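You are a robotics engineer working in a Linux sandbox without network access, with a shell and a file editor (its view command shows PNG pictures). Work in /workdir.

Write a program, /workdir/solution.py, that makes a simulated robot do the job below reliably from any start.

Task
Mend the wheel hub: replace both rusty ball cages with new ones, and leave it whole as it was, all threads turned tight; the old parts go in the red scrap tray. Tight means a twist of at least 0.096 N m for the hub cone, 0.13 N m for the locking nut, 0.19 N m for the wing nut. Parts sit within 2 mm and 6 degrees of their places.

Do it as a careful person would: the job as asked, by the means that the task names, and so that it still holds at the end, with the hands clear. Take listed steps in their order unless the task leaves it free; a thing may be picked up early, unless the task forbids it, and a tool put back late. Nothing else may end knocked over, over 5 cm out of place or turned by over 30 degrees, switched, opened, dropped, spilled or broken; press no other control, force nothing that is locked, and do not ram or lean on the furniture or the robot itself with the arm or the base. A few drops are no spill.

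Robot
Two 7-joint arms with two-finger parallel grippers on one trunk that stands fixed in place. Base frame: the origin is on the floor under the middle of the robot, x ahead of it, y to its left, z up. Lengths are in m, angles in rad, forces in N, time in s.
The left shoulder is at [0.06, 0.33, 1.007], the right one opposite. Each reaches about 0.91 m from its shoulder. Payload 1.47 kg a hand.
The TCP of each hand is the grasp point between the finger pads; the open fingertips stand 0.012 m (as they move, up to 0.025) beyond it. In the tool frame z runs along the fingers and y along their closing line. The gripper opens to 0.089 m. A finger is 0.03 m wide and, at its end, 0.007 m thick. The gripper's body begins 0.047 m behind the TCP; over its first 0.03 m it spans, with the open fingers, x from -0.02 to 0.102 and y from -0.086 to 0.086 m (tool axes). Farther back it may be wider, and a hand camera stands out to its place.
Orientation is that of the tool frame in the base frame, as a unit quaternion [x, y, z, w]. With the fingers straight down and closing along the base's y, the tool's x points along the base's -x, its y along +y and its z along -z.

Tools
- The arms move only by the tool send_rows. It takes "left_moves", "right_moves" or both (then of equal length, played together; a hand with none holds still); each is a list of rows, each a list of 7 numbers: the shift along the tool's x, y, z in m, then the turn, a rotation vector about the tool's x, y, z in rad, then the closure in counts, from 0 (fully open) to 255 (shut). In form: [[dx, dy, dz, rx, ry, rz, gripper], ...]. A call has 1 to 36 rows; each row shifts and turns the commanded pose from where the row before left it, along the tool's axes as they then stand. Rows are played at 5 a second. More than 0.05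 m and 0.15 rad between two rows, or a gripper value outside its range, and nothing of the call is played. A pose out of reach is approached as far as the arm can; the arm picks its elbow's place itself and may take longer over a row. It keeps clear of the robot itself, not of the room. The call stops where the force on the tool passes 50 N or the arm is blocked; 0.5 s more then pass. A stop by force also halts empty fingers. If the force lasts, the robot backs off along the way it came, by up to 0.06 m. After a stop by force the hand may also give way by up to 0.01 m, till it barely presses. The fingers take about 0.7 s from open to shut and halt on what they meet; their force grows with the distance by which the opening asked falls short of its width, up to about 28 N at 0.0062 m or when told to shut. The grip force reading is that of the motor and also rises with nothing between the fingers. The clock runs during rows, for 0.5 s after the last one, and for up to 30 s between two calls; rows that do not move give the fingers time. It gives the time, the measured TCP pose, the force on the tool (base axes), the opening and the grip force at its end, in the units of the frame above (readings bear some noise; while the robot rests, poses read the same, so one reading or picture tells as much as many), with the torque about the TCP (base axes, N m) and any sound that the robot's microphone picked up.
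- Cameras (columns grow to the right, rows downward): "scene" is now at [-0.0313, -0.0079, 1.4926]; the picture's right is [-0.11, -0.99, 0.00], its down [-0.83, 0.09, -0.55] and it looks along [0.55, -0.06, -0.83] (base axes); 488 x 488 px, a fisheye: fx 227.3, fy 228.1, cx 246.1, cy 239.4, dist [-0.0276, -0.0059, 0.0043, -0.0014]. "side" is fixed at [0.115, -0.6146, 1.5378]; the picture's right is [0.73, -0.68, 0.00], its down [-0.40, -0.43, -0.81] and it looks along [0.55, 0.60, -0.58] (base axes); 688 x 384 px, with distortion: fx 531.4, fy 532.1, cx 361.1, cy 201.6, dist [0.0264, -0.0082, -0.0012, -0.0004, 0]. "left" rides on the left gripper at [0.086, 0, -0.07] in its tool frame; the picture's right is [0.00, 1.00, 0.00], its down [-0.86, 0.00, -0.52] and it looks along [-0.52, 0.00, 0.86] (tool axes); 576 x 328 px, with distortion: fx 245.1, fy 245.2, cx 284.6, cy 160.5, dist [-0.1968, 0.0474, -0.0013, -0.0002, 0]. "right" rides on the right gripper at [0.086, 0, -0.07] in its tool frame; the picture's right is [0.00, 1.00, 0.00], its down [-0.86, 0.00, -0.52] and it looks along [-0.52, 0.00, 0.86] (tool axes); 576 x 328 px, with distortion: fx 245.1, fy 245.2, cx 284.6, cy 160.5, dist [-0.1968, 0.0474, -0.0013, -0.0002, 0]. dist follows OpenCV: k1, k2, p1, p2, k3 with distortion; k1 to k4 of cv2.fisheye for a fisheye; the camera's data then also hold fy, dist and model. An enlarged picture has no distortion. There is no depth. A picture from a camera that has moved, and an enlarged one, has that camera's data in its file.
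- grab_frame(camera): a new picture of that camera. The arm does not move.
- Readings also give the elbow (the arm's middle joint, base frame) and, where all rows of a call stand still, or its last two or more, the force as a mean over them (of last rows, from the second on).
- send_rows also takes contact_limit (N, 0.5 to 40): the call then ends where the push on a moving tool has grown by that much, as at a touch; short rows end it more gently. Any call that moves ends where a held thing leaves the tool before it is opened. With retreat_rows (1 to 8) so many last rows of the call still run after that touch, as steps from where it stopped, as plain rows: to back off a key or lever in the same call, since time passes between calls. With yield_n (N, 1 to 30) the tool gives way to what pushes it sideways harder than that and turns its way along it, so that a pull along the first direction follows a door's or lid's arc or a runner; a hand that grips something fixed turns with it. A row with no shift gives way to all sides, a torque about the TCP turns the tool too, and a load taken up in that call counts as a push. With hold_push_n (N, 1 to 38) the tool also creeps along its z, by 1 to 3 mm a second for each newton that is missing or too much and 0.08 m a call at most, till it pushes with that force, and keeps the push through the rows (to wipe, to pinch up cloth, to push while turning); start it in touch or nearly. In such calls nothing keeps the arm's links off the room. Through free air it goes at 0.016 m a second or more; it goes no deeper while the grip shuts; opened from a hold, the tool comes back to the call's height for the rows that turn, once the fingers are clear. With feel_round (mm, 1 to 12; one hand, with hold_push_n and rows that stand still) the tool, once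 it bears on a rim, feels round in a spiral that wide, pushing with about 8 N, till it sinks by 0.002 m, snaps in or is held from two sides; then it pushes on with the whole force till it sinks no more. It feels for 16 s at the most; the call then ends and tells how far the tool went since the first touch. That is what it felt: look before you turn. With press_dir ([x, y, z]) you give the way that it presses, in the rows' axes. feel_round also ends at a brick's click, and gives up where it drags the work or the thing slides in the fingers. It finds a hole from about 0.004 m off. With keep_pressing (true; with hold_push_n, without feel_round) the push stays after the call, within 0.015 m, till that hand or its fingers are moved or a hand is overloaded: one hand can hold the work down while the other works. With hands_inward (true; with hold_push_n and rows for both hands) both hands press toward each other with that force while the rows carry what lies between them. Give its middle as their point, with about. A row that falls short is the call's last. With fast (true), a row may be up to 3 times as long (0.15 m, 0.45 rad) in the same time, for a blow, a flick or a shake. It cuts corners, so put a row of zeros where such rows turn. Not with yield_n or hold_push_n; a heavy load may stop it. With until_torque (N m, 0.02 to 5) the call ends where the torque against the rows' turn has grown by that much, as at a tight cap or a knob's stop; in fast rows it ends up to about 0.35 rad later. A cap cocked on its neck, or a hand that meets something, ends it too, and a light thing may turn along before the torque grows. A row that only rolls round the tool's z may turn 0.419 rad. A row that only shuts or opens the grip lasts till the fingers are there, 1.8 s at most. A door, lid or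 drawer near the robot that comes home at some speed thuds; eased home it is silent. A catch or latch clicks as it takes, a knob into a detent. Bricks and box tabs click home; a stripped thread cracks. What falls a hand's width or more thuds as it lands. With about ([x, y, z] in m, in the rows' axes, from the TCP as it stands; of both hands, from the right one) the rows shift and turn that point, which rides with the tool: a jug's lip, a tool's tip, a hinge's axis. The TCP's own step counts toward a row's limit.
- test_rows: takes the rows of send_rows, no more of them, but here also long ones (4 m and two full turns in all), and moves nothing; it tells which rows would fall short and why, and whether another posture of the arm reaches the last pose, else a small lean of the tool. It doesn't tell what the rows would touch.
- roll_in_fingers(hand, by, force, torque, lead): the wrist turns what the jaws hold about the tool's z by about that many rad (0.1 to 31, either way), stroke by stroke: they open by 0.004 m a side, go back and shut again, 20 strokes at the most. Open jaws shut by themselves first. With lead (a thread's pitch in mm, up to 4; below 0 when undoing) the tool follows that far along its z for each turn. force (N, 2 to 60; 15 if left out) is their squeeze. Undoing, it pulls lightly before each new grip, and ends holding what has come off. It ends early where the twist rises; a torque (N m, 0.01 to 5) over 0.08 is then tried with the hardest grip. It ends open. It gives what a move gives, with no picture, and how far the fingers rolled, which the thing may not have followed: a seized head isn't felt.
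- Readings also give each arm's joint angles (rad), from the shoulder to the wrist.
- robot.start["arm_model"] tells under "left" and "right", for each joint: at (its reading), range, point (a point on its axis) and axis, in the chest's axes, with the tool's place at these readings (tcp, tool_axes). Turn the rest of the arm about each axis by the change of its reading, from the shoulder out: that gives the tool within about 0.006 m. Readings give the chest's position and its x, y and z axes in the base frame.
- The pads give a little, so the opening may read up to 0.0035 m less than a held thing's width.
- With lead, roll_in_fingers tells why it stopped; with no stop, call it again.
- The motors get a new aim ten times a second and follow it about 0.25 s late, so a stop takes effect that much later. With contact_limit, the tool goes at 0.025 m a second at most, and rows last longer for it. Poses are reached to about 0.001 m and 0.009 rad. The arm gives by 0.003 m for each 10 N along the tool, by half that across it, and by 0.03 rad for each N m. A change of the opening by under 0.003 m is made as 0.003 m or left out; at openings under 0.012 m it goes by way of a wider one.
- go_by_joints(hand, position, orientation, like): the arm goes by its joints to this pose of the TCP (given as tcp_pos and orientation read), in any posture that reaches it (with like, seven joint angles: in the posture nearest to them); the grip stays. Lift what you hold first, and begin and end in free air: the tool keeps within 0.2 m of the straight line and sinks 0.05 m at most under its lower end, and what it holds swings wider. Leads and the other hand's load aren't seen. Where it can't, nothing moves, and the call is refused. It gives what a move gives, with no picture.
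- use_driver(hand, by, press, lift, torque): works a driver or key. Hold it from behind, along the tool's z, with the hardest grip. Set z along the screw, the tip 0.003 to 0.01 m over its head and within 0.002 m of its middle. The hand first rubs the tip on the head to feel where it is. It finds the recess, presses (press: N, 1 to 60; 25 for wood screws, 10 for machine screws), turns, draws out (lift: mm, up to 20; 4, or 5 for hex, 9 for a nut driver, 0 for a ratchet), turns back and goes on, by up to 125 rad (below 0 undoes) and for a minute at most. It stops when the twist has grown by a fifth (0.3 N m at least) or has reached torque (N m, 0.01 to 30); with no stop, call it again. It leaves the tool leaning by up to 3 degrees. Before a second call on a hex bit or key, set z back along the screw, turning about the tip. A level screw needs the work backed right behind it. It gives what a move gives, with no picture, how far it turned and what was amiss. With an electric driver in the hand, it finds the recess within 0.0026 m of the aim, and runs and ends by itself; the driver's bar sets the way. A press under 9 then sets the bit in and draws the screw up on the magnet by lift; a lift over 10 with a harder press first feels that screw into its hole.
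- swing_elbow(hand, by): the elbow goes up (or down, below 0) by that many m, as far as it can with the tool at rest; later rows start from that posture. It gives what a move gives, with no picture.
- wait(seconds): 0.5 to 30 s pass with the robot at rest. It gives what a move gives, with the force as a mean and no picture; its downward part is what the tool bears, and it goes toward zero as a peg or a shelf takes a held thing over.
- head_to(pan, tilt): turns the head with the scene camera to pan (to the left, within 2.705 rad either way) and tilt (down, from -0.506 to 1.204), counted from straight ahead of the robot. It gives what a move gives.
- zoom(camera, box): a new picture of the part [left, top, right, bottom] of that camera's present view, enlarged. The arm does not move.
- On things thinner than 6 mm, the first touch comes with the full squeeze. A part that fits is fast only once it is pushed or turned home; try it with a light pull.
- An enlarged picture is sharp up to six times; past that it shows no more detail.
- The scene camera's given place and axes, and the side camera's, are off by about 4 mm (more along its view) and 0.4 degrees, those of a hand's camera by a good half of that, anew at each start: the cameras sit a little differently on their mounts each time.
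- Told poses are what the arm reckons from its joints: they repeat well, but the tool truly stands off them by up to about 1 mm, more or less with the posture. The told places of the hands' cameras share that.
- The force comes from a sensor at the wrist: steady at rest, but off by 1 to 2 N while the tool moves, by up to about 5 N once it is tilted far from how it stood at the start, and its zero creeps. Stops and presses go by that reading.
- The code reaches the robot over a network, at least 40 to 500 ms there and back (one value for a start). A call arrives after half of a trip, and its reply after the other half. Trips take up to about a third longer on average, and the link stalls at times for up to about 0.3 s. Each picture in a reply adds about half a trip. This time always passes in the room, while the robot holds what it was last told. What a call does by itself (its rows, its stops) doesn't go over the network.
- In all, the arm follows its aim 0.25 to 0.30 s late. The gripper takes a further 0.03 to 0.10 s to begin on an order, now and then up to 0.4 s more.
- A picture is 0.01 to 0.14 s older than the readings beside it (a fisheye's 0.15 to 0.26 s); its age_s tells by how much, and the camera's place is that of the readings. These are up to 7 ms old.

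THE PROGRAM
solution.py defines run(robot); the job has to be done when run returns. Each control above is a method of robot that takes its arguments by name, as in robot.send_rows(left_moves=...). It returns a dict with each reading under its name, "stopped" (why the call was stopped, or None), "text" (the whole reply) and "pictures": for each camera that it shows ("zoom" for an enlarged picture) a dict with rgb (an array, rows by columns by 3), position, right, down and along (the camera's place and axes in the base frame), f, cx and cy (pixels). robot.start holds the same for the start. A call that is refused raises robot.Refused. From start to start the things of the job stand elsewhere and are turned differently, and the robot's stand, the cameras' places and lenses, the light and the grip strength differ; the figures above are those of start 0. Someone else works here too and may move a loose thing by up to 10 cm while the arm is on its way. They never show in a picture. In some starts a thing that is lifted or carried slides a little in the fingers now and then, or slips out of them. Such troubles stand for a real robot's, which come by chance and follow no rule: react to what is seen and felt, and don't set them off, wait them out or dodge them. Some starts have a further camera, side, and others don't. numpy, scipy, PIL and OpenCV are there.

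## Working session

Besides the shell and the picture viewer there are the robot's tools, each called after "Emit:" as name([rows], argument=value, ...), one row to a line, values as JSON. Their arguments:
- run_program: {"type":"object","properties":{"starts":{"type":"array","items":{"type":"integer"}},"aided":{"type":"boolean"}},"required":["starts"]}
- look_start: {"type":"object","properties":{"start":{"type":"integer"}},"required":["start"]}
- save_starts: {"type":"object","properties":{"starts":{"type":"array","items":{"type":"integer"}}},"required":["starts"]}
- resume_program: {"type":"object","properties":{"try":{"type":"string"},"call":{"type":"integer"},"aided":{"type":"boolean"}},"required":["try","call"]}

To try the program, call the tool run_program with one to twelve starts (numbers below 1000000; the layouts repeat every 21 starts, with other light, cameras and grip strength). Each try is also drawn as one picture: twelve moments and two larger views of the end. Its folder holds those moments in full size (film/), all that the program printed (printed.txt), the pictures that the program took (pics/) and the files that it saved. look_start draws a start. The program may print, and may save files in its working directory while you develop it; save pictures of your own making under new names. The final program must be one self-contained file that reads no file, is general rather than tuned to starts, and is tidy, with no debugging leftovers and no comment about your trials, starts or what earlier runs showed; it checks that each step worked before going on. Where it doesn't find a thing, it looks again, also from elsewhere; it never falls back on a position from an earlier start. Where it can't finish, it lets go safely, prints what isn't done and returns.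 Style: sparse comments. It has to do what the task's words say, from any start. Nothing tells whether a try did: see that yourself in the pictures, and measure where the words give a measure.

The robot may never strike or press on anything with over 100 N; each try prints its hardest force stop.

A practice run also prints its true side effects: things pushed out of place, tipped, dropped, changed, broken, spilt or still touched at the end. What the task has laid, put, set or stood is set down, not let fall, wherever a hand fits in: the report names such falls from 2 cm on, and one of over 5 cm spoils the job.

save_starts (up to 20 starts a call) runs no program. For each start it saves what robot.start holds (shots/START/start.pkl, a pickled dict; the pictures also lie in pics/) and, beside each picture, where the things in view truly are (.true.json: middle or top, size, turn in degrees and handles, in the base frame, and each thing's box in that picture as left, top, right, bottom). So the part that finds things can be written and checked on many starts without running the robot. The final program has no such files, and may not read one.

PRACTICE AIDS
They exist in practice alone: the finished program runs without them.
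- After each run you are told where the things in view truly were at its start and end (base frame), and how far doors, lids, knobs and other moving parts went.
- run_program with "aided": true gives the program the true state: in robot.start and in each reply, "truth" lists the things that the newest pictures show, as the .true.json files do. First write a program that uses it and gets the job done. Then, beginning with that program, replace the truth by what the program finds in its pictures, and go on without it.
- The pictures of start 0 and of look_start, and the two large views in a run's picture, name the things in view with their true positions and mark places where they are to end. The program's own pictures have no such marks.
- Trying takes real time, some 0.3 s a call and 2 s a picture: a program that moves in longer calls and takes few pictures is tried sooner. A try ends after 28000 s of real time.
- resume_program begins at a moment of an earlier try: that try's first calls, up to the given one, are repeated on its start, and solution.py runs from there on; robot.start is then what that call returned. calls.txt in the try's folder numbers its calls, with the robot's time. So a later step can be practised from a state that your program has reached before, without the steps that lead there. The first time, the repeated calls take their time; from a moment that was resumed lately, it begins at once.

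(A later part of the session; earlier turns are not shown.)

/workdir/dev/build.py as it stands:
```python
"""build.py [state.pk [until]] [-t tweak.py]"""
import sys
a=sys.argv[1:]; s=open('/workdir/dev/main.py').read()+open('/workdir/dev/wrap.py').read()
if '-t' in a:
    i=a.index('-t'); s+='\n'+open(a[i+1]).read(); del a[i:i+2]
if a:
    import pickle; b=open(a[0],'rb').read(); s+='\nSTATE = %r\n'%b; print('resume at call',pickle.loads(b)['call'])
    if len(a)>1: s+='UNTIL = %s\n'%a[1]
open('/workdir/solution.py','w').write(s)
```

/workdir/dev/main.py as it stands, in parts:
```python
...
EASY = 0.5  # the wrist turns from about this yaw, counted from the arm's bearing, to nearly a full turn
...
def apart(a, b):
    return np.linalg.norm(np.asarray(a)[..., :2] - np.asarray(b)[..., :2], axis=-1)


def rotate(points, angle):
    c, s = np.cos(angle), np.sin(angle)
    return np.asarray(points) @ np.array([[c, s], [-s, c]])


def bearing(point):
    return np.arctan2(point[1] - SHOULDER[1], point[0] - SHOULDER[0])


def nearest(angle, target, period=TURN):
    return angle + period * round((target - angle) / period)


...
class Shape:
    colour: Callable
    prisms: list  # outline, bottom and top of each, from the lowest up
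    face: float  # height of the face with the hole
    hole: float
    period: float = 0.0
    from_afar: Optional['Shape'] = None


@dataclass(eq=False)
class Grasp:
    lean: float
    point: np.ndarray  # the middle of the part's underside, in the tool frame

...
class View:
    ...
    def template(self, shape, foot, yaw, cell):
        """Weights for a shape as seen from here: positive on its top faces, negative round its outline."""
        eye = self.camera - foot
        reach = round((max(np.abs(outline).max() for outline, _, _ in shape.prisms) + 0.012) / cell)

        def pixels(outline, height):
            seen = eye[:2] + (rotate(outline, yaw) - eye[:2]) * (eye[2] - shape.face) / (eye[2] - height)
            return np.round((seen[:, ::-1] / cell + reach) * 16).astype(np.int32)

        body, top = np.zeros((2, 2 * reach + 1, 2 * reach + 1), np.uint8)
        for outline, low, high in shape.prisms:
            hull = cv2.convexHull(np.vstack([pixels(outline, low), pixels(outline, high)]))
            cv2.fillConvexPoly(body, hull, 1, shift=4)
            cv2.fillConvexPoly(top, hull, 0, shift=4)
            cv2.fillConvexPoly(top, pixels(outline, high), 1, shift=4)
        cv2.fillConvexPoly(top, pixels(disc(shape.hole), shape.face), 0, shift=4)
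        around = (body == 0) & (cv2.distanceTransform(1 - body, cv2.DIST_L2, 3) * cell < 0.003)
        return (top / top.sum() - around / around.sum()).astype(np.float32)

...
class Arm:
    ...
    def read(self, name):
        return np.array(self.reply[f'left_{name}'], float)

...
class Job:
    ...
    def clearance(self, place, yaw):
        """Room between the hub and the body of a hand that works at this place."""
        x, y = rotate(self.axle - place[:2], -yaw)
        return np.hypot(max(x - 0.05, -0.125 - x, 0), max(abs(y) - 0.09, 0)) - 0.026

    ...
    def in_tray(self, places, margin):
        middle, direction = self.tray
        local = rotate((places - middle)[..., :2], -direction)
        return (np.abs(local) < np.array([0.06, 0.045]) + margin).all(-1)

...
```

```bash
cd /workdir && sed -n 360,655p dev/main.py
```

```text
        """The step to a pose, cut to what a row may do; the next row makes up for the rest."""
        shift = self.aim_rotation.inv().apply(tcp - self.aim)
        turn = (self.aim_rotation.inv() * rotation).as_rotvec()
        if abs(turn[2]) > 0.149:
            shift, turn = limited(shift, 0.001), limited(turn * UP, 0.418)
        else:
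            shift, turn = limited(shift, 0.049), limited(turn, 0.149)
        self.aim = self.aim + self.aim_rotation.apply(shift)
        self.aim_rotation = self.aim_rotation * Rot.from_rotvec(turn)
        return [*shift.tolist(), *turn.tolist(), closure]

    def run(self, **options):
        """Plays the queued moves and tells whether one of the options ended them."""
        path, self.path = self.path, []
        for first in range(0, len(path), 36):
            chunk = path[first:first + 36]
            self.reply = self.robot.send_rows(left_moves=[self.row(*each[:3]) for each in chunk], **options)
            stopped, short = self.reply['stopped'], 'out of reach' in self.reply['text']
            if stopped or short or 'hold_push_n' in options:
                yaws = [each[3] for each in chunk]
                self.sync((min(yaws) + max(yaws)) / 2)
            elif np.linalg.norm(self.read('ft_force')) < 2.5:
                error = self.read('tcp_pos') - self.aim
                self.aim = self.aim + error * (1 if np.linalg.norm(error) > 0.002 else 0.25)
            if self.holding and (self.width < 0.012 or 'left the tool' in (stopped or '')):
                self.holding = False
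                raise Slipped
            if short:
                raise OutOfReach('a pose is out of reach')
            if stopped and not options:
                raise Trouble(f'the arm was stopped: {stopped}')
            if stopped:
                return True
        return False

    def unwind(self, height):
        """Goes by the joints to a half-stretched posture that leaves every joint room both ways."""
        ahead = bearing(self.position)
        place = at(SHOULDER[:2] + rotate((0.53, 0), ahead), height)
        self.reply = self.robot.go_by_joints(hand='left', position=place.tolist(),
                                             orientation=facing(ahead + 0.6).as_quat().tolist(),
                                             like=[-ahead - 0.4, 0.3, 0.4, 1.8, 0.0, 1.5, -2.5])
        self.sync(ahead + 0.6)

    def settle(self):
        """Works off the arm's small standing error, in free air."""
        goal = self.target
        for _ in range(3):
            if np.linalg.norm((self.position - goal) * [1, 1, 0.5]) < 0.0005:
                return
            self.aim = self.aim + (self.read('tcp_pos') - self.aim) / 3
            self.to(goal + 0.002 * UP).to(goal).to().run()

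    def lower(self, height, careful=0.009, limit=3):
        """Goes straight down, slowly over the last stretch, and tells whether it touched something."""
        if self.target[2] > height + careful + 0.001:
            self.to(at(self.target, height + careful), step=0.004)
        return self.to(at(self.target, height), step=0.001).run(contact_limit=limit)


class Job:
    def __init__(self, robot):
        self.robot = robot
        self.arm = Arm(robot)
        self.first_view = View(robot.start['pictures']['left'])
        self.first_pose = self.arm.position, self.arm.rotation
        self.parts = [replace(part) for part in (WING_NUT, LOCKING_NUT, DUST_SHIELD, HUB_CONE, OLD_UPPER,
                                                 HUB_SHELL, OLD_LOWER, NEW_LOWER, NEW_UPPER)]
        self.wood = self.board = self.origin = self.heading = self.axle = self.jig_yaw = self.tray = None
        self.scrapped, self.held = 0, None

    def steps(self):
        wing, lock, shield, cone, old_upper, shell, old_lower, new_lower, new_upper = self.parts
        return ([('find the hub', partial(self.find_hub, wing)), ('find the scrap tray', self.find_tray),
                 ('find the new cages', partial(self.find_new_cages, new_upper, new_lower))]
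                + [(f'take off the {part.name}', partial(self.strip, part))
                   for part in (wing, lock, shield, cone, old_upper, shell, old_lower)]
                + [(f'fit the {part.name}', partial(self.fit, part))
                   for part in (new_lower, shell, new_upper, cone, shield, lock, wing)])

    # Moving about

    def on_axle(self, height):
        return at(self.axle, self.board + height)

    def on_board(self, offset):
        return at(self.origin + rotate(offset, self.heading), self.board)

    def park_right_hand(self):
        start = self.robot.start
        shift = Rot.from_quat(start['right_orientation']).inv().apply(RIGHT_REST - start['right_tcp_pos'])
        rows = int(np.linalg.norm(shift) / 0.035) + 1
        self.robot.send_rows(right_moves=[[*(shift / rows).tolist(), 0, 0, 0, 0]] * rows)

    def clearance(self, place, yaw):
        """Room between the hub and the body of a hand that works at this place."""
        x, y = rotate(self.axle - place[:2], -yaw)
        return np.hypot(max(x - 0.05, -0.125 - x, 0), max(abs(y) - 0.09, 0)) - 0.026

    def best_yaw(self, place, lean=0.0, part=None, avoid=()):
        """A yaw within the wrist's range that keeps the hand off the hub and suits the part's flats."""
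        easy = max(bearing(place), bearing(self.axle)) + EASY
        period = part.shape.period if part else 0

        def cost(yaw):
            askew = abs(nearest(part.yaw, yaw, period) - yaw) if period else 0
            return (0.2 * abs(yaw - easy) + askew + 50 * (askew > period / 8)
                    + 5 * sum(abs(yaw - each) < 0.5 for each in avoid) - 1000 * min(self.clearance(place, yaw), 0.016))

        return min(bearing(place) + EASY + np.arange(-0.15, 0.8 if lean else 5.6, 0.05), key=cost)

    def travel(self, goal, yaw, lean=0.0):
        """Takes the riding point to the goal, from a fresh posture if a joint comes to its end."""
        arm = self.arm
        try:
            self.route(goal, yaw, lean)
        except OutOfReach:
            with suppress(OutOfReach):
                arm.to(at(arm.target, self.board + CRUISE + 0.07)).run()
            arm.unwind(self.board + CRUISE + 0.15)
            self.route(goal, yaw, lean)

    def route(self, goal, yaw, lean):
        """Goes over the axle's tip unless it is a short way."""
        arm = self.arm
        big_turn = abs(yaw - arm.yaw) > 0.8
        short = apart(goal, arm.target) < 0.05 and not big_turn
        height = max(goal[2], arm.target[2] if short else self.board + CRUISE)
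        if arm.target[2] < height:
            arm.to(at(arm.target, height))
        if big_turn:
            arm.to(at(goal, height), arm.yaw + bearing(goal) - bearing(arm.target), 0.0).to(yaw=yaw)
        arm.to(at(goal, height), yaw, lean)
        if self.clearance(goal, yaw) < 0.015 and goal[2] < height:
            arm.run()
            arm.to(goal, step=0.005).run(contact_limit=4)
        else:
            arm.to(goal).run()

    def reach(self, place, yaw, grasp, opening):
        """Brings the open fingers down round a part and tells whether they got there."""
        arm = self.arm
        arm.ride(grasp.point)
        arm.jaws(opening)
        self.travel(place + 0.03 * UP, yaw, grasp.lean)
        arm.to(at(arm.target, place[2]), step=0.003).run(contact_limit=4)
        return arm.position[2] < place[2] + 0.002

    def grip(self, part, place):
        """Shuts on a part that stands at this place, which becomes the riding point."""
        arm = self.arm
        arm.jaws(0).run()
        if not -0.003 < arm.width - part.width < 0.0035:
            return False
        offset = arm.rotation.inv().apply(place - arm.position) * [1, 0, 1]
        arm.ride(arm.point + offset)
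        arm.target = arm.position
        return True

    def carry(self, part):
        self.held, self.arm.holding, part.place = part, True, None

    def release(self, part, rise=0.04):
        self.held = None
        self.arm.jaws(part.width + 0.013).to(self.arm.target + rise * UP).run()

    # Seeing

    def look(self, point=None, half=None, hub=False):
        """The whole picture, or an enlarged one round a point; the fingers are masked, and the hub unless wanted."""
        arm = self.arm
        if point is None:
            picture = self.robot.grab_frame(camera='left')['pictures']['left']
        else:
            tcp, rotation = self.first_pose
            point = tcp + (rotation * arm.rotation.inv()).apply(point - arm.read('tcp_pos'))
            first = self.first_view
            size = np.array(first.chroma.shape[1::-1])
            rows = half * first.picture['f'] / ((point - first.camera) @ first.picture['along'])
            reach = size * np.clip(rows / size[1], 0.085, 0.49)
            middle = np.clip(first.project(point), reach, size - reach)
            corners = [int(value) for value in (*(middle - reach), *(middle + reach))]
            picture = self.robot.zoom(camera='left', box=corners)['pictures']['zoom']
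        finger = np.array([[x, arm.width / 2 + y, z] for x in (-0.017, 0.017)
                           for y, z in ((-0.002, 0.027), (0.01, 0.027), (-0.002, -0.03), (0.03, -0.03))])
        hidden = [arm.read('tcp_pos') + arm.rotation.apply(finger * [1, side, 1]) for side in (1, -1)]
        if self.axle is not None and not hub:
            hidden.append(np.array([self.on_axle(z) + at(rim, 0) for z, radius in ((0.01, 0.03), (0.18, 0.02))
                                    for rim in disc(radius, 8)]))
        return View(picture, self.wood, hidden)

    def hover(self, place, yaw=None, lean=0.0):
        """Goes to where the camera has a place on the board in plain view."""
        arm = self.arm
        yaw = bearing(place) + EASY if yaw is None else yaw
        if not arm.holding:
            arm.ride(FINGERTIPS)
            arm.jaws(OPEN)
        rotation = facing(yaw, lean)
        camera = rotation.apply([0.086, 0, -0.07] - arm.point) + CRUISE * UP
        ray = rotation.apply([-0.36, 0, 0.93])
        goal = place[:2] - (camera - ray * camera[2] / ray[2])[:2]
        self.travel(at(goal, self.board + CRUISE), yaw, lean)

    def find_plate(self):
        """Places the jig and the board roughly, by the known size of the jig's blue plate."""
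        view = self.first_view
        for x, y in ((0.45, 0.2), (0.45, -0.1), (0.4, 0.45), (0.3, 0.2), (0.45, 0.2)):
            for middle, length, width, _ in view.rectangles(blue, view.camera + [0.15, 0, -0.35], 0.45):
                scale = 0.26 / (length + width)
                if 0.6 < scale < 1.7 and width > 0.75 * length:
                    top = view.camera + (middle - view.camera) * scale
                    self.axle, self.board = top[:2], top[2] - PLATE_TOP
                    return
            self.arm.to(np.array([x, y, 1.15]), bearing((x, y)) + EASY).run()
            view = self.look()
        raise Trouble('the jig is not to be seen')

    def see_plate(self, side):
        """Middle and direction of the plate, seen from over the axle."""
        self.arm.ride(FINGERTIPS)
        self.arm.jaws(OPEN)
        self.travel(self.on_axle(CRUISE), side)
        view = self.look(hub=True)
        for middle, length, width, direction in view.rectangles(blue, self.on_axle(PLATE_TOP), 0.2):
            if abs(length - 0.14) < 0.02 and abs(width - 0.12) < 0.02:
                return middle[:2], nearest(direction - np.pi / 2, self.jig_yaw or 0, np.pi), view
        raise Trouble('the jig is not to be seen from close by')

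    def four_sides(self):
        """Views from these yaws cancel the error of the camera's mount."""
        return bearing(self.axle) + EASY + np.arange(4) * TURN / 4

    def find_hub(self, wing):
        arm = self.arm
        self.park_right_hand()
        self.find_plate()
        arm.unwind(self.board + CRUISE + 0.12)
        self.axle, self.jig_yaw, view = self.see_plate(bearing(self.axle) + EASY)
        self.origin, self.heading = self.axle, self.jig_yaw
        self.wood = view.neutral + np.nanmedian(view.flat(self.on_board((-0.095, 0)), 0.03, 0.001), axis=(1, 2))

        arm.jaws(0).to(self.on_axle(CRUISE)).run()
        if not arm.lower(self.board + AXLE_TOP - 0.025, careful=0.05, limit=2.5):
            raise Trouble("the axle's tip is not where it was seen")
        self.board = arm.position[2] - AXLE_TOP
        arm.to(self.on_axle(CRUISE)).run()

        sides, sightings = self.four_sides(), []
        for side in sides:
            arm.jaws(OPEN).to(yaw=side).run()
            foot = self.on_axle(wing.seat)
            sightings.append(self.look(foot, 0.045, hub=True).match(wing.shape, foot, 0.014, 0.0003))
        scores, places, yaws = map(np.array, zip(*sightings))
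        if scores.mean() < 0.3:
            raise Trouble('there is no wing nut on the hub')
        self.axle = self.origin = places.mean(axis=0)[:2]
        for part in self.parts:
            part.yaw = self.heading
        wing.yaw = yaws[scores.argmax()]
        wing.sight_error = np.mean([rotate(place[:2] - self.axle, -side) for place, side in zip(places, sides)], axis=0)

    def follow_jig(self):
        """Takes up the jig's new place if it has been moved."""
        middle, _, _ = self.see_plate(bearing(self.axle) + EASY)
        if apart(middle, self.axle) > 0.008:
            self.axle = middle
            middles, yaws, _ = zip(*map(self.see_plate, self.four_sides()))
            for part in self.parts:
                if part.place is None:
                    part.yaw += np.mean(yaws) - self.jig_yaw
            self.axle, self.jig_yaw = np.mean(middles, axis=0), np.mean(yaws)

    def lookouts(self, guess):
        return [at(guess, self.board)] + sorted(map(self.on_board, LOOKOUTS), key=lambda place: apart(place, guess))

    def find_tray(self, yaw=EASY, lean=0.0):
        """Yaw counts from the bearing."""
        for place in self.lookouts(self.on_board((0, -0.15)) if self.tray is None else self.tray[0]):
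            self.hover(place, bearing(place) + yaw, lean)
            view = self.look()
            for middle, length, width, direction in view.rectangles(red, place + 0.018 * UP, 0.3):
                if abs(length - 0.133) < 0.016 and abs(width - 0.107) < 0.016:
                    self.tray = at(middle, self.board + TRAY_FLOOR), direction
                    return view
        raise Trouble('the red tray is not to be seen')

    def in_tray(self, places, margin):
        middle, direction = self.tray
        local = rotate((places - middle)[..., :2], -direction)
        return (np.abs(local) < np.array([0.06, 0.045]) + margin).all(-1)

    def vacant(self, part, places):
        """Places on the board where this part can be."""
        x, y = np.moveaxis(rotate(places[..., :2] - self.origin, -self.heading), -1, 0)
        free = (x > -0.175) & (x < 0.095) & (np.abs(y) < 0.425)
```

```bash
cd /workdir && awk '$1>=360 && $1<=520' runs/027_start29/log.txt | cut -c1-200 | head -120
```

```text
 360      . 19  [-13.0 -230.0 205.1] yaw -0.04 w88.7 F [0.1, -0.1, -0.2] Tz 0.02 q [ 0.5  0.9  0.2  0.6 -0.1  1.6 -2.6] ez 1.14 
 360    picture 19 left
 360 < find_tray   
 360    picture 20 zoom
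 360    match 0.13 [-22.6 -172.3 4.0] yaw 0.0
 360    match 0.13 [-22.6 -172.3 4.0] yaw 0.0
 360 < count_scrap  0 
 360 > search upper rusty cage
 362      . 5  [-20.8 -128.3 205.8] yaw 0.10 w88.7 F [0.3, -0.4, 0.2] Tz 0.01 q [ 0.3  0.6  0.2  1.2 -0.1  1.4 -2.6] ez 1.23 
 362    picture 21 zoom
 362    match 0.93 [-29.7 -136.6 0.0] yaw 0.0
 362 > confirm upper rusty cage
 365      . 7  [-30.0 -136.7 43.6] yaw 0.11 w50.0 F [0.2, -0.1, -0.2] Tz 0.0 q [ 0.3  0.7  0.1  1.5 -0.1  1.  -2.5] ez 1.21 
 365    picture 22 zoom
 365    match 0.92 [-28.9 -136.8 0.0] yaw 0.0
 365 < confirm upper rusty cage True place [-30.9 -137.9 0.0] undone 0.00 err None true [('[-31.9 -138.1 3.4]', -5.0, 0)]
 365 < search upper rusty cage  place [-30.9 -137.9 0.0] undone 0.00 err None true [('[-31.9 -138.1 3.4]', -5.0, 0)]
 365 > pick upper rusty cage
 365 > confirm upper rusty cage
 366      . 3  [-31.2 -138.1 43.7] yaw 0.45 w50.0 F [0.3, -0.1, -0.2] Tz 0.02 q [ 0.4  0.6  0.1  1.5 -0.1  1.  -2.2] ez 1.21 
 366    picture 23 zoom
 366    match 0.92 [-29.9 -135.9 0.0] yaw 0.0
 366 < confirm upper rusty cage True place [-31.3 -137.7 0.0] undone 0.00 err None true [('[-31.9 -138.1 3.4]', -5.0, 0)]
 366 > reach 
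 368      . 3  [-31.2 -138.6 30.0] yaw 0.45 w40.0 F [0.1, 0.1, -0.1] Tz 0.01 q [ 0.4  0.7  0.1  1.5 -0.1  0.9 -2.2] ez 1.20 
 370      . 10 contact=4 [-30.4 -138.2 24.6] yaw 0.45 w40.0 F [-0.1, 0.3, 1.0] Tz 0.01 q [ 0.4  0.7  0.1  1.6 -0.1  0.9 -2.2] ez 1.20 stopped in row 5 (left hand): the force on the tool changed by as 
 370 < reach  False 
 371      . 3  [-31.4 -137.8 63.5] yaw 0.45 w40.0 F [0.1, -0.2, -0.4] Tz 0.0 q [ 0.4  0.6  0.1  1.5 -0.1  1.  -2.2] ez 1.21 
 371 > confirm upper rusty cage
 372      . 3  [-31.8 -137.3 44.3] yaw 0.45 w50.0 F [0.1, -0.3, -0.4] Tz 0.0 q [ 0.4  0.7  0.1  1.5 -0.1  1.  -2.2] ez 1.21 
 372    picture 24 zoom
 372    match 0.92 [-29.5 -135.9 0.0] yaw 0.0
 372 < confirm upper rusty cage True place [-30.9 -137.7 0.0] undone 0.00 err None true [('[-31.9 -138.1 3.4]', -5.0, 0)]
 372 > reach 
 375      . 4  [-30.5 -138.0 30.3] yaw -0.10 w40.0 F [0.1, -0.2, 0.0] Tz 0.02 q [ 0.3  0.7  0.2  1.5 -0.2  0.9 -2.7] ez 1.20 
 377      . 10 contact=4 [-30.8 -137.8 17.2] yaw -0.10 w40.0 F [-0.1, 0.1, 0.4] Tz 0.02 q [ 0.3  0.7  0.2  1.5 -0.2  0.9 -2.7] ez 1.20 stopped in row 7 (left hand): the force on the tool changed by as
 377 < reach  False 
 378      . 3  [-31.1 -137.1 56.8] yaw -0.09 w40.0 F [0.2, -0.2, -0.5] Tz 0.02 q [ 0.3  0.6  0.2  1.5 -0.2  1.  -2.7] ez 1.21 
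 378 > confirm upper rusty cage
 380      . 4  [-31.4 -137.4 43.9] yaw 0.45 w50.0 F [0.2, -0.3, 0.2] Tz 0.0 q [ 0.3  0.7  0.1  1.5 -0.1  1.  -2.2] ez 1.21 
 380    picture 25 zoom
 380    match 0.92 [-29.7 -136.1 0.0] yaw 0.0
 380 < confirm upper rusty cage True place [-31.2 -137.9 0.0] undone 0.00 err None true [('[-31.9 -138.1 3.4]', -5.0, 0)]
 380 > reach 
 382      . 4  [-31.4 -138.2 30.1] yaw 1.00 w40.0 F [0.3, -0.2, -0.3] Tz 0.01 q [ 0.4  0.7  0.   1.5 -0.   0.9 -1.7] ez 1.20 
 384      . 10 contact=4 [-31.5 -137.4 0.9] yaw 1.00 w40.0 F [-0.2, 0.0, 2.2] Tz 0.02 q [ 0.4  0.7  0.   1.6 -0.   0.9 -1.7] ez 1.19 
 384 < reach  True 
 384 > grip upper rusty cage
 385      . 1  [-31.2 -137.5 1.7] yaw 1.00 w25.9 F [0.0, 0.0, 3.4] Tz 0.01 q [ 0.4  0.7  0.   1.6 -0.   0.9 -1.7] ez 1.19 
 385 < grip upper rusty cage True place [-31.2 -137.9 0.0] undone 0.00 err None true [('[-31.9 -138.1 3.4]', -5.0, 0)]
 386    in hand upper rusty cage [-0.4 -0.5  3.6] tilt 0
 386      . 3  [-31.6 -137.7 29.8] yaw 1.00 w25.9 F [0.3, -0.3, -0.2] Tz 0.01 q [ 0.4  0.7  0.   1.5 -0.   0.9 -1.7] ez 1.20 
 386 < pick upper rusty cage  place None undone 0.00 err None true [('[-31.9 -138.1 33.4]', -5.0, 0)]
 386 > scrap upper rusty cage
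 391      . 18  [17.8 -250.5 38.8] yaw -0.26 w25.9 F [0.0, -0.1, -0.4] Tz 0.02 q [ 0.5  1.2  0.2  0.6 -0.2  1.4 -2.8] ez 1.07 
 391    picture 26 left
 391    share red 1.000
 396      . 20 contact=3 [17.9 -251.0 4.0] yaw -0.26 w25.9 F [0.2, -0.1, -0.1] Tz 0.01 q [ 0.5  1.2  0.2  0.7 -0.2  1.3 -2.8] ez 1.06 
 397      . 3  [17.9 -251.0 44.1] yaw -0.26 w38.9 F [0.4, 0.1, -0.3] Tz 0.01 q [ 0.5  1.2  0.2  0.6 -0.2  1.4 -2.8] ez 1.07 
 397 < scrap upper rusty cage  place None undone 0.00 err None true [('[17.1 -251.1 7.4]', -77.0, 0)]
 397 > count_scrap 
 397 > find_tray 
 400      . 9  [-12.0 -228.1 205.5] yaw -0.03 w88.7 F [0.5, 0.0, -0.2] Tz 0.02 q [ 0.5  0.9  0.2  0.6 -0.2  1.6 -2.6] ez 1.14 
 400    picture 27 left
 400 < find_tray   
 400    picture 28 zoom
 400    match 0.89 [19.9 -249.8 4.0] yaw 0.0
 400    match 0.13 [-22.6 -174.3 4.0] yaw 0.0
 400 < count_scrap  1 
 400 < strip upper rusty cage  place None undone 0.00 err None true [('[17.1 -251.1 7.4]', -77.0, 0)]
 400 === STEP 8 take off the hub shell call 189 axle [649.9 200.1] 0.7586000999449303
 400 > strip hub shell
 400 > free_spot 
 404      . 16  [-55.7 259.4 204.3] yaw 0.76 w88.7 F [0.3, -0.1, 0.0] Tz 0.02 q [-0.1  0.3 -0.1  1.7  0.   1.2 -2.6] ez 1.28 
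 404    picture 29 zoom
 404    share bare_wood 1.000
 404 < free_spot  [0.61478753 0.47983549 0.7586001 ] 
 404 > take hub shell
 404 > reach 
 407      . 10  [-0.1 -0.7 204.8] yaw 0.28 w64.8 F [-1.9, 0.1, -0.3] Tz -0.06 q [ 0.2  0.   0.1  2.  -0.7  0.6 -2.1] ez 1.30 
 413      . 24 contact=4 [0.1 -0.6 84.8] yaw 0.28 w64.8 F [-1.9, 0.2, 0.0] Tz -0.05 q [ 0.2  0.2  0.   2.1 -1.1  0.4 -1.7] ez 1.28 
 415      . 10 contact=4 [-0.1 -0.5 54.6] yaw 0.28 w64.8 F [-1.8, 0.3, -0.4] Tz -0.06 q [ 0.2  0.3  0.   2.1 -1.2  0.3 -1.5] ez 1.27 
 415 < reach  True 
 416      . 3  [0.1 -0.3 55.1] yaw 0.28 w64.8 F [-1.9, 0.3, -0.2] Tz -0.06 q [ 0.2  0.3  0.   2.1 -1.2  0.3 -1.5] ez 1.27 
 416 > grip hub shell
 418      . 1  [-0.0 -0.2 55.0] yaw 0.28 w50.0 F [-1.9, 0.2, -0.2] Tz -0.05 q [ 0.2  0.3  0.   2.1 -1.2  0.3 -1.5] ez 1.27 
 418 < grip hub shell True place None undone 0.00 err None true [('[0.1 -0.1 91.4]', -90.0, 0)]
 425    in hand hub shell [ 0.3  0.3 36.5] tilt 0
 425      . 30 contact=10 [-0.2 -0.4 204.9] yaw 0.28 w50.0 F [-2.0, 0.2, -1.2] Tz -0.06 q [ 0.2  0.   0.1  2.  -0.7  0.6 -2.1] ez 1.30 
 425 < take hub shell True place None undone 0.00 err None true [('[0.1 -0.1 241.4]', -90.0, 0)]
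 425 > set_down hub shell
 428      . 15  [-34.5 279.9 20.2] yaw 0.76 w50.0 F [-1.7, -0.9, -1.1] Tz -0.03 q [ 0.   0.3 -0.3  2.2 -1.4  0.3 -1.3] ez 1.27 
 432      . 22 contact=3 [-35.0 280.7 0.0] yaw 0.76 w50.0 F [-2.2, -0.9, 0.1] Tz -0.06 q [ 0.   0.4 -0.3  2.2 -1.5  0.2 -1.2] ez 1.26 stopped in row 13 (left hand): the force on the tool changed by as
 433      . 3  [-35.8 279.8 39.5] yaw 0.76 w64.4 F [-2.1, -1.0, -0.4] Tz -0.06 q [-0.   0.2 -0.3  2.2 -1.3  0.3 -1.4] ez 1.28 
 436      . 9  [-34.6 280.6 112.3] yaw 0.77 w71.3 F [0.0, 0.1, 0.0] Tz 0.02 q [-0.3  0.4  0.1  1.7 -0.   1.  -2.6] ez 1.25 
 436    picture 30 zoom
 436    match 0.84 [-33.8 283.3 0.0] yaw 0.0
 436 < set_down hub shell  place [-35.0 280.7 0.0] undone 0.00 err [2.7 1. ] true [('[-34.9 280.9 36.4]', -62.0, 0)]
 436 < strip hub shell  place [-35.0 280.7 0.0] undone 0.00 err [2.7 1. ] true [('[-34.9 280.9 36.4]', -62.0, 0)]
 436 === STEP 9 take off the lower rusty cage call 202 axle [649.9 200.1] 0.7586000999449303
 436 > strip lower rusty cage
 436 > take lower rusty cage
 436 > reach 
 439      . 12  [0.9 -0.0 206.0] yaw 0.28 w38.3 F [-2.1, 0.6, -0.4] Tz -0.09 q [ 0.1  0.1  0.2  2.1 -0.9  0.5 -1.9] ez 1.29 
 445      . 25 contact=4 [1.4 -0.3 82.7] yaw 0.28 w38.3 F [-2.0, 0.2, 0.0] Tz -0.06 q [ 0.1  0.3  0.1  2.1 -1.4  0.4 -1.4] ez 1.27 
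 448      . 10 contact=4 [0.1 -0.2 52.4] yaw 0.28 w38.3 F [-2.0, 0.3, -0.2] Tz -0.07 q [ 0.1  0.4  0.1  2.1 -1.5  0.4 -1.3] ez 1.25 
 448 < reach  True 
 448 > grip lower rusty cage
 449      . 1  [-0.0 -0.2 52.4] yaw 0.28 w25.2 F [-1.9, 0.4, 0.0] Tz -0.07 q [ 0.1  0.4  0.1  2.1 -1.5  0.4 -1.3] ez 1.25 
 449 < grip lower rusty cage True place None undone 0.00 err None true [('[17.1 -251.1 7.4]', -77.0, 0)]
 456      . 31 contact=10 [0.7 0.4 205.8] yaw 0.28 w25.2 F [-2.2, 0.2, -0.4] Tz -0.08 q [ 0.1  0.1  0.2  2.1 -0.9  0.5 -1.9] ez 1.29 
 456 < take lower rusty cage True place None undone 0.00 err None true [('[17.1 -251.1 7.4]', -77.0, 0)]
 456 > scrap lower rusty cage
 458      . 11  [18.8 -208.9 40.2] yaw -0.21 w25.2 F [-1.1, 0.2, -0.1] Tz 0.0 q [ 0.2  0.7  0.4  1.6 -0.7  0.6 -2.4] ez 1.19 
 458    picture 31 left
 458    share red 0.999
 463    in hand lower rusty cage [ 1.3 -0.8  3. ] tilt 18
 463      . 20 contact=3 [18.8 -208.3 11.4] yaw -0.21 w25.2 F [-0.8, 0.8, 0.7] Tz -0.02 q [ 0.3  0.8  0.3  1.6 -0.7  0.5 -2.3] ez 1.18 stopped in row 17 (left hand): the force on the tool changed by a
 464      . 3  [18.1 -208.7 51.0] yaw -0.20 w38.3 F [-0.6, 0.9, -0.2] Tz -0.02 q [ 0.2  0.7  0.4  1.6 -0.6  0.6 -2.4] ez 1.19 
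 464 < scrap lower rusty cage  place None undone 0.00 err None true [('[18.1 -208.1 7.4]', -117.0, 0), ('[17.1 -251.1 7.4]', -77.0, 0)]
```

```bash
cd /workdir && for s in 28 29; do echo == $s; grep -n '\*\*\|thud' runs/027_start$s/log.txt | cut -c1-220; done; awk '$1>=335 && $1<=360' runs/027_start29/log.txt | cut -c1-240; ls runs/027_start29 | head -80 | tr '\n' ' '
```

```text
== 28
199: 248 ** SLIDE locking nut [-0.1  0.4 -1.9] tilt 0 w 0.0168 at [-114.1 -0.4 20.0]
== 29
202: 237 ** SLIDE locking nut [ 0.4 -0.4 -2.3] tilt 0 w 0.0167 at [-114.8 0.3 19.8]
304: 355      . 13  [9.9 -125.2 204.3] yaw 2.58 w0.0 F [-2.0, 2.6, -0.6] Tz -0.19 q [ 0.4  0.2 -0.   2.3  0.1 -0.4 -0.1] ez 1.28 stopped in row 5 (left hand): the held thing left the tool; the comman heard: thud
305: 355 ** SLIPPED in scrap upper rusty cage [9.9 -125.2 204.3]
486: 516 ** SLIDE hub shell [2.7 0.2 1.9] tilt 3 w 0.05 at [0.9 -0.4 204.7]
 339      . 30  [-0.4 -0.6 204.4] yaw 2.92 w29.2 F [-2.8, 2.4, -0.9] Tz -0.24 q [ 0.3  0.2 -0.1  2.5 -0.  -0.8  0. ] ez 1.28 
 343      . 16 contact=4 [-0.4 -0.8 128.9] yaw 2.92 w29.2 F [-2.9, 2.1, -1.0] Tz -0.2 q [ 0.3  0.5 -0.1  2.4 -0.  -1.   0. ] ez 1.24 
 344      . 3  [-0.3 0.4 128.9] yaw 2.92 w29.2 F [-2.9, 2.1, -0.7] Tz -0.19 q [ 0.3  0.5 -0.1  2.4 -0.  -1.   0. ] ez 1.24 
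 345      . 3  [-0.3 -0.9 129.0] yaw 2.92 w29.2 F [-2.9, 2.2, -0.7] Tz -0.21 q [ 0.3  0.5 -0.1  2.4 -0.  -1.   0. ] ez 1.24 
 347      . 3  [-0.4 0.3 129.0] yaw 2.92 w29.2 F [-2.9, 2.2, -0.9] Tz -0.2 q [ 0.3  0.5 -0.1  2.4 -0.  -1.   0. ] ez 1.24 
 349      . 8 contact=2 [-0.0 0.0 125.0] yaw 2.92 w29.2 F [-2.9, 2.1, -0.1] Tz -0.2 q [ 0.3  0.5 -0.1  2.4 -0.  -1.   0. ] ez 1.24 stopped in row 7 (left hand): the force on the tool changed by as much
 349 > grip upper rusty cage
 350      . 1  [0.1 0.0 125.5] yaw 2.92 w25.2 F [-3.1, 2.2, 1.4] Tz -0.21 q [ 0.3  0.5 -0.1  2.4 -0.  -1.   0. ] ez 1.24 
 350 < grip upper rusty cage True place None undone 0.00 err None true [('[0.1 -0.1 127.4]', -90.0, 0)]
 354    in hand upper rusty cage [ 0.1 -0.6  3.3] tilt 0
 354      . 17 contact=10 [-0.0 -0.6 205.1] yaw 2.92 w25.2 F [-2.7, 2.3, -1.0] Tz -0.22 q [ 0.3  0.2 -0.1  2.5 -0.  -0.8  0. ] ez 1.28 
 354 < take upper rusty cage True place None undone 0.00 err None true [('[0.1 -1.1 208.4]', -90.0, 0)]
 354 > scrap upper rusty cage
 355      . 13  [9.9 -125.2 204.3] yaw 2.58 w0.0 F [-2.0, 2.6, -0.6] Tz -0.19 q [ 0.4  0.2 -0.   2.3  0.1 -0.4 -0.1] ez 1.28 stopped in row 5 (left hand): the held thing left the tool; the comman heard: thud
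 355 ** SLIPPED in scrap upper rusty cage [9.9 -125.2 204.3]
 355 > count_scrap 
 355 > find_tray 
 360      . 19  [-13.0 -230.0 205.1] yaw -0.04 w88.7 F [0.1, -0.1, -0.2] Tz 0.02 q [ 0.5  0.9  0.2  0.6 -0.1  1.6 -2.6] ez 1.14 
 360    picture 19 left
 360 < find_tray   
 360    picture 20 zoom
 360    match 0.13 [-22.6 -172.3 4.0] yaw 0.0
 360    match 0.13 [-22.6 -172.3 4.0] yaw 0.0
 360 < count_scrap  0 
 360 > search upper rusty cage
calls.txt film film.png log.txt p000.pkl p001.pkl p002.pkl p003.pkl p004.pkl p005.pkl p006.pkl p007.pkl p008.pkl p009.pkl p010.pkl p011.pkl p012.pkl p013.pkl p014.pkl p015.pkl p016.pkl p017.pkl p018.pkl p019.pkl p020.pkl p021.pkl p022.pkl p023.pkl p024.pkl p025.pkl p026.pkl p027.pkl p028.pkl p029.pkl p030.pkl p031.pkl p032.pkl p033.pkl p034.pkl p035.pkl p036.pkl p037.pkl p038.pkl p039.pkl p040.pkl pics printed.txt solution.py state00.pk state01.pk state02.pk state03.pk state04.pk state05.pk state06.pk state07.pk state08.pk state09.pk state10.pk state11.pk state12.pk state13.pk state14.pk state15.pk state16.pk 
```

View /workdir/runs/027_start29/film.png

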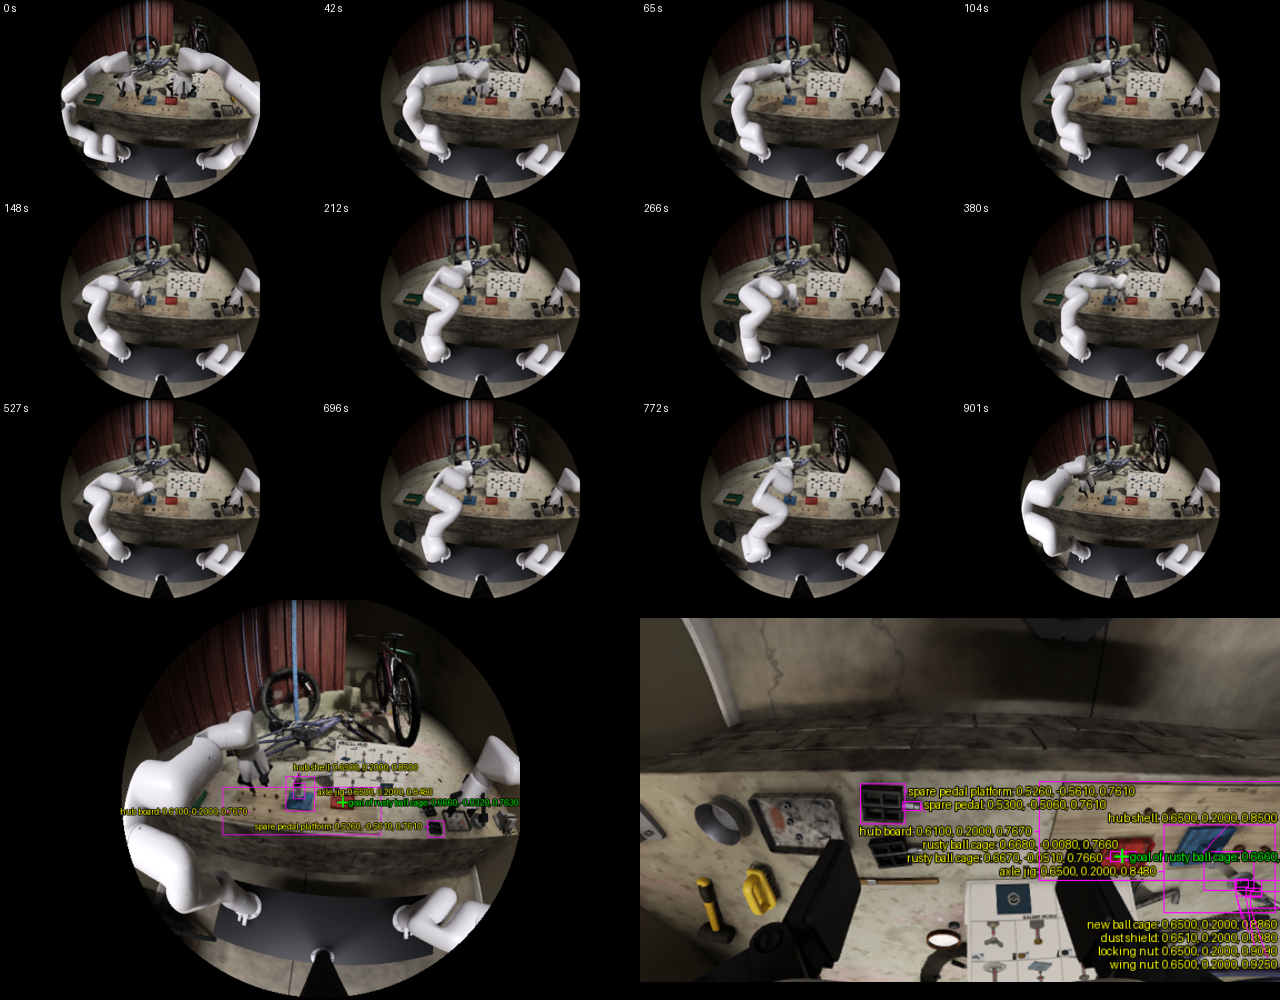

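```bash
cd /workdir && cp dev/main.py dev/main_027.py && python - <<'EOF'
p='dev/main.py'; s=open(p).read()
s=s.replace('''    def best_yaw(self, place, lean=0.0, part=None, avoid=()):
        """A yaw within the wrist's range that keeps the hand off the hub and suits the part's flats."""
        easy = max(bearing(place), bearing(self.axle)) + EASY
        period = part.shape.period if part else 0

        def cost(yaw):
            askew = abs(nearest(part.yaw, yaw, period) - yaw) if period else 0
            return (0.2 * abs(yaw - easy) + askew + 50 * (askew > period / 8)
                    + 5 * sum(abs(yaw - each) < 0.5 for each in avoid) - 1000 * min(self.clearance(place, yaw), 0.016))
''','''    def crowding(self, part, yaw):
        """The share of the open fingers that would come down on the tray's rim, the plate or another part."""
        fingers = part.place[:2] + rotate([(x, side * (part.width / 2 + y)) for x in (-0.016, 0, 0.016)
                                           for y in (0.006, 0.014, 0.022) for side in (1, -1)], yaw)
        taken = self.in_tray(fingers, 0.01) & ~self.in_tray(fingers, -0.002)
        taken |= self.on_plate(fingers, 0.002) & ~self.on_plate(part.place, 0)
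        for other in self.parts:
            if other is not part and other.place is not None:
                taken |= apart(fingers, other.place) < other.shape.radius + 0.002
        return taken.mean()

    def best_yaw(self, place, lean=0.0, part=None, avoid=()):
        """A yaw within the wrist's range that keeps the hand off the hub and, given a part, suits its flats."""
        easy = max(bearing(place), bearing(self.axle)) + EASY
        period = part.shape.period if part else 0

        def cost(yaw):
            askew = abs(nearest(part.yaw, yaw, period) - yaw) if period else 0
            crowding = self.crowding(part, yaw) if part else 0
            return (0.2 * abs(yaw - easy) + askew + 50 * (askew > period / 8) + 20 * crowding
                    + 5 * sum(abs(yaw - each) < 0.5 for each in avoid) - 1000 * min(self.clearance(place, yaw), 0.016))
''')
s=s.replace('''    from_afar: Optional['Shape'] = None

''','''    from_afar: Optional['Shape'] = None

    @property
    def radius(self):
        return max(np.abs(outline).max() for outline, _, _ in self.prisms)

''')
s=s.replace("reach = round((max(np.abs(outline).max() for outline, _, _ in shape.prisms) + 0.012) / cell)","reach = round((shape.radius + 0.012) / cell)")
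s=s.replace('''        local = rotate((places - middle)[..., :2], -direction)
        return (np.abs(local) < np.array([0.06, 0.045]) + margin).all(-1)
''','''        return inside(places, middle, direction, np.array([0.06, 0.045]) + margin)

    def on_plate(self, places, margin):
        return inside(places, self.axle, self.jig_yaw, np.array([0.06, 0.07]) + margin)
''')
s=s.replace('''def bearing(point):''','''def inside(places, middle, direction, halves):
    return (np.abs(rotate(places[..., :2] - middle[:2], -direction)) < halves).all(-1)


def bearing(point):''')
open(p,'w').write(s)
EOF
python dev/build.py && python -c "import ast;ast.parse(open('/workdir/solution.py').read())" && grep -n "new ball cage" runs/027_start29/printed.txt | head; grep -n "new upper cage\|new lower cage" runs/027_start29/log.txt | cut -c1-200 | head -8
```

```text
28:  31 > search new upper cage
32:  33 > confirm new upper cage
39:  39 < confirm new upper cage True place [-105.9 -150.0 12.0] undone 0.00 err None true [('[-104.8 -149.8 15.4]', -90.0, 0), ('[-104.8 -209.8 15.4]', -90.0, 0)]
40:  39 < search new upper cage  place [-105.9 -150.0 12.0] undone 0.00 err None true [('[-104.8 -149.8 15.4]', -90.0, 0), ('[-104.8 -209.8 15.4]', -90.0, 0)]
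41:  39 > search new lower cage
45:  42 > confirm new lower cage
49:  46 < confirm new lower cage True place [-105.9 -209.7 12.0] undone 0.00 err None true [('[-104.8 -149.8 15.4]', -90.0, 0), ('[-104.8 -209.8 15.4]', -90.0, 0)]
50:  46 < search new lower cage  place [-105.9 -209.7 12.0] undone 0.00 err None true [('[-104.8 -149.8 15.4]', -90.0, 0), ('[-104.8 -209.8 15.4]', -90.0, 0)]
```

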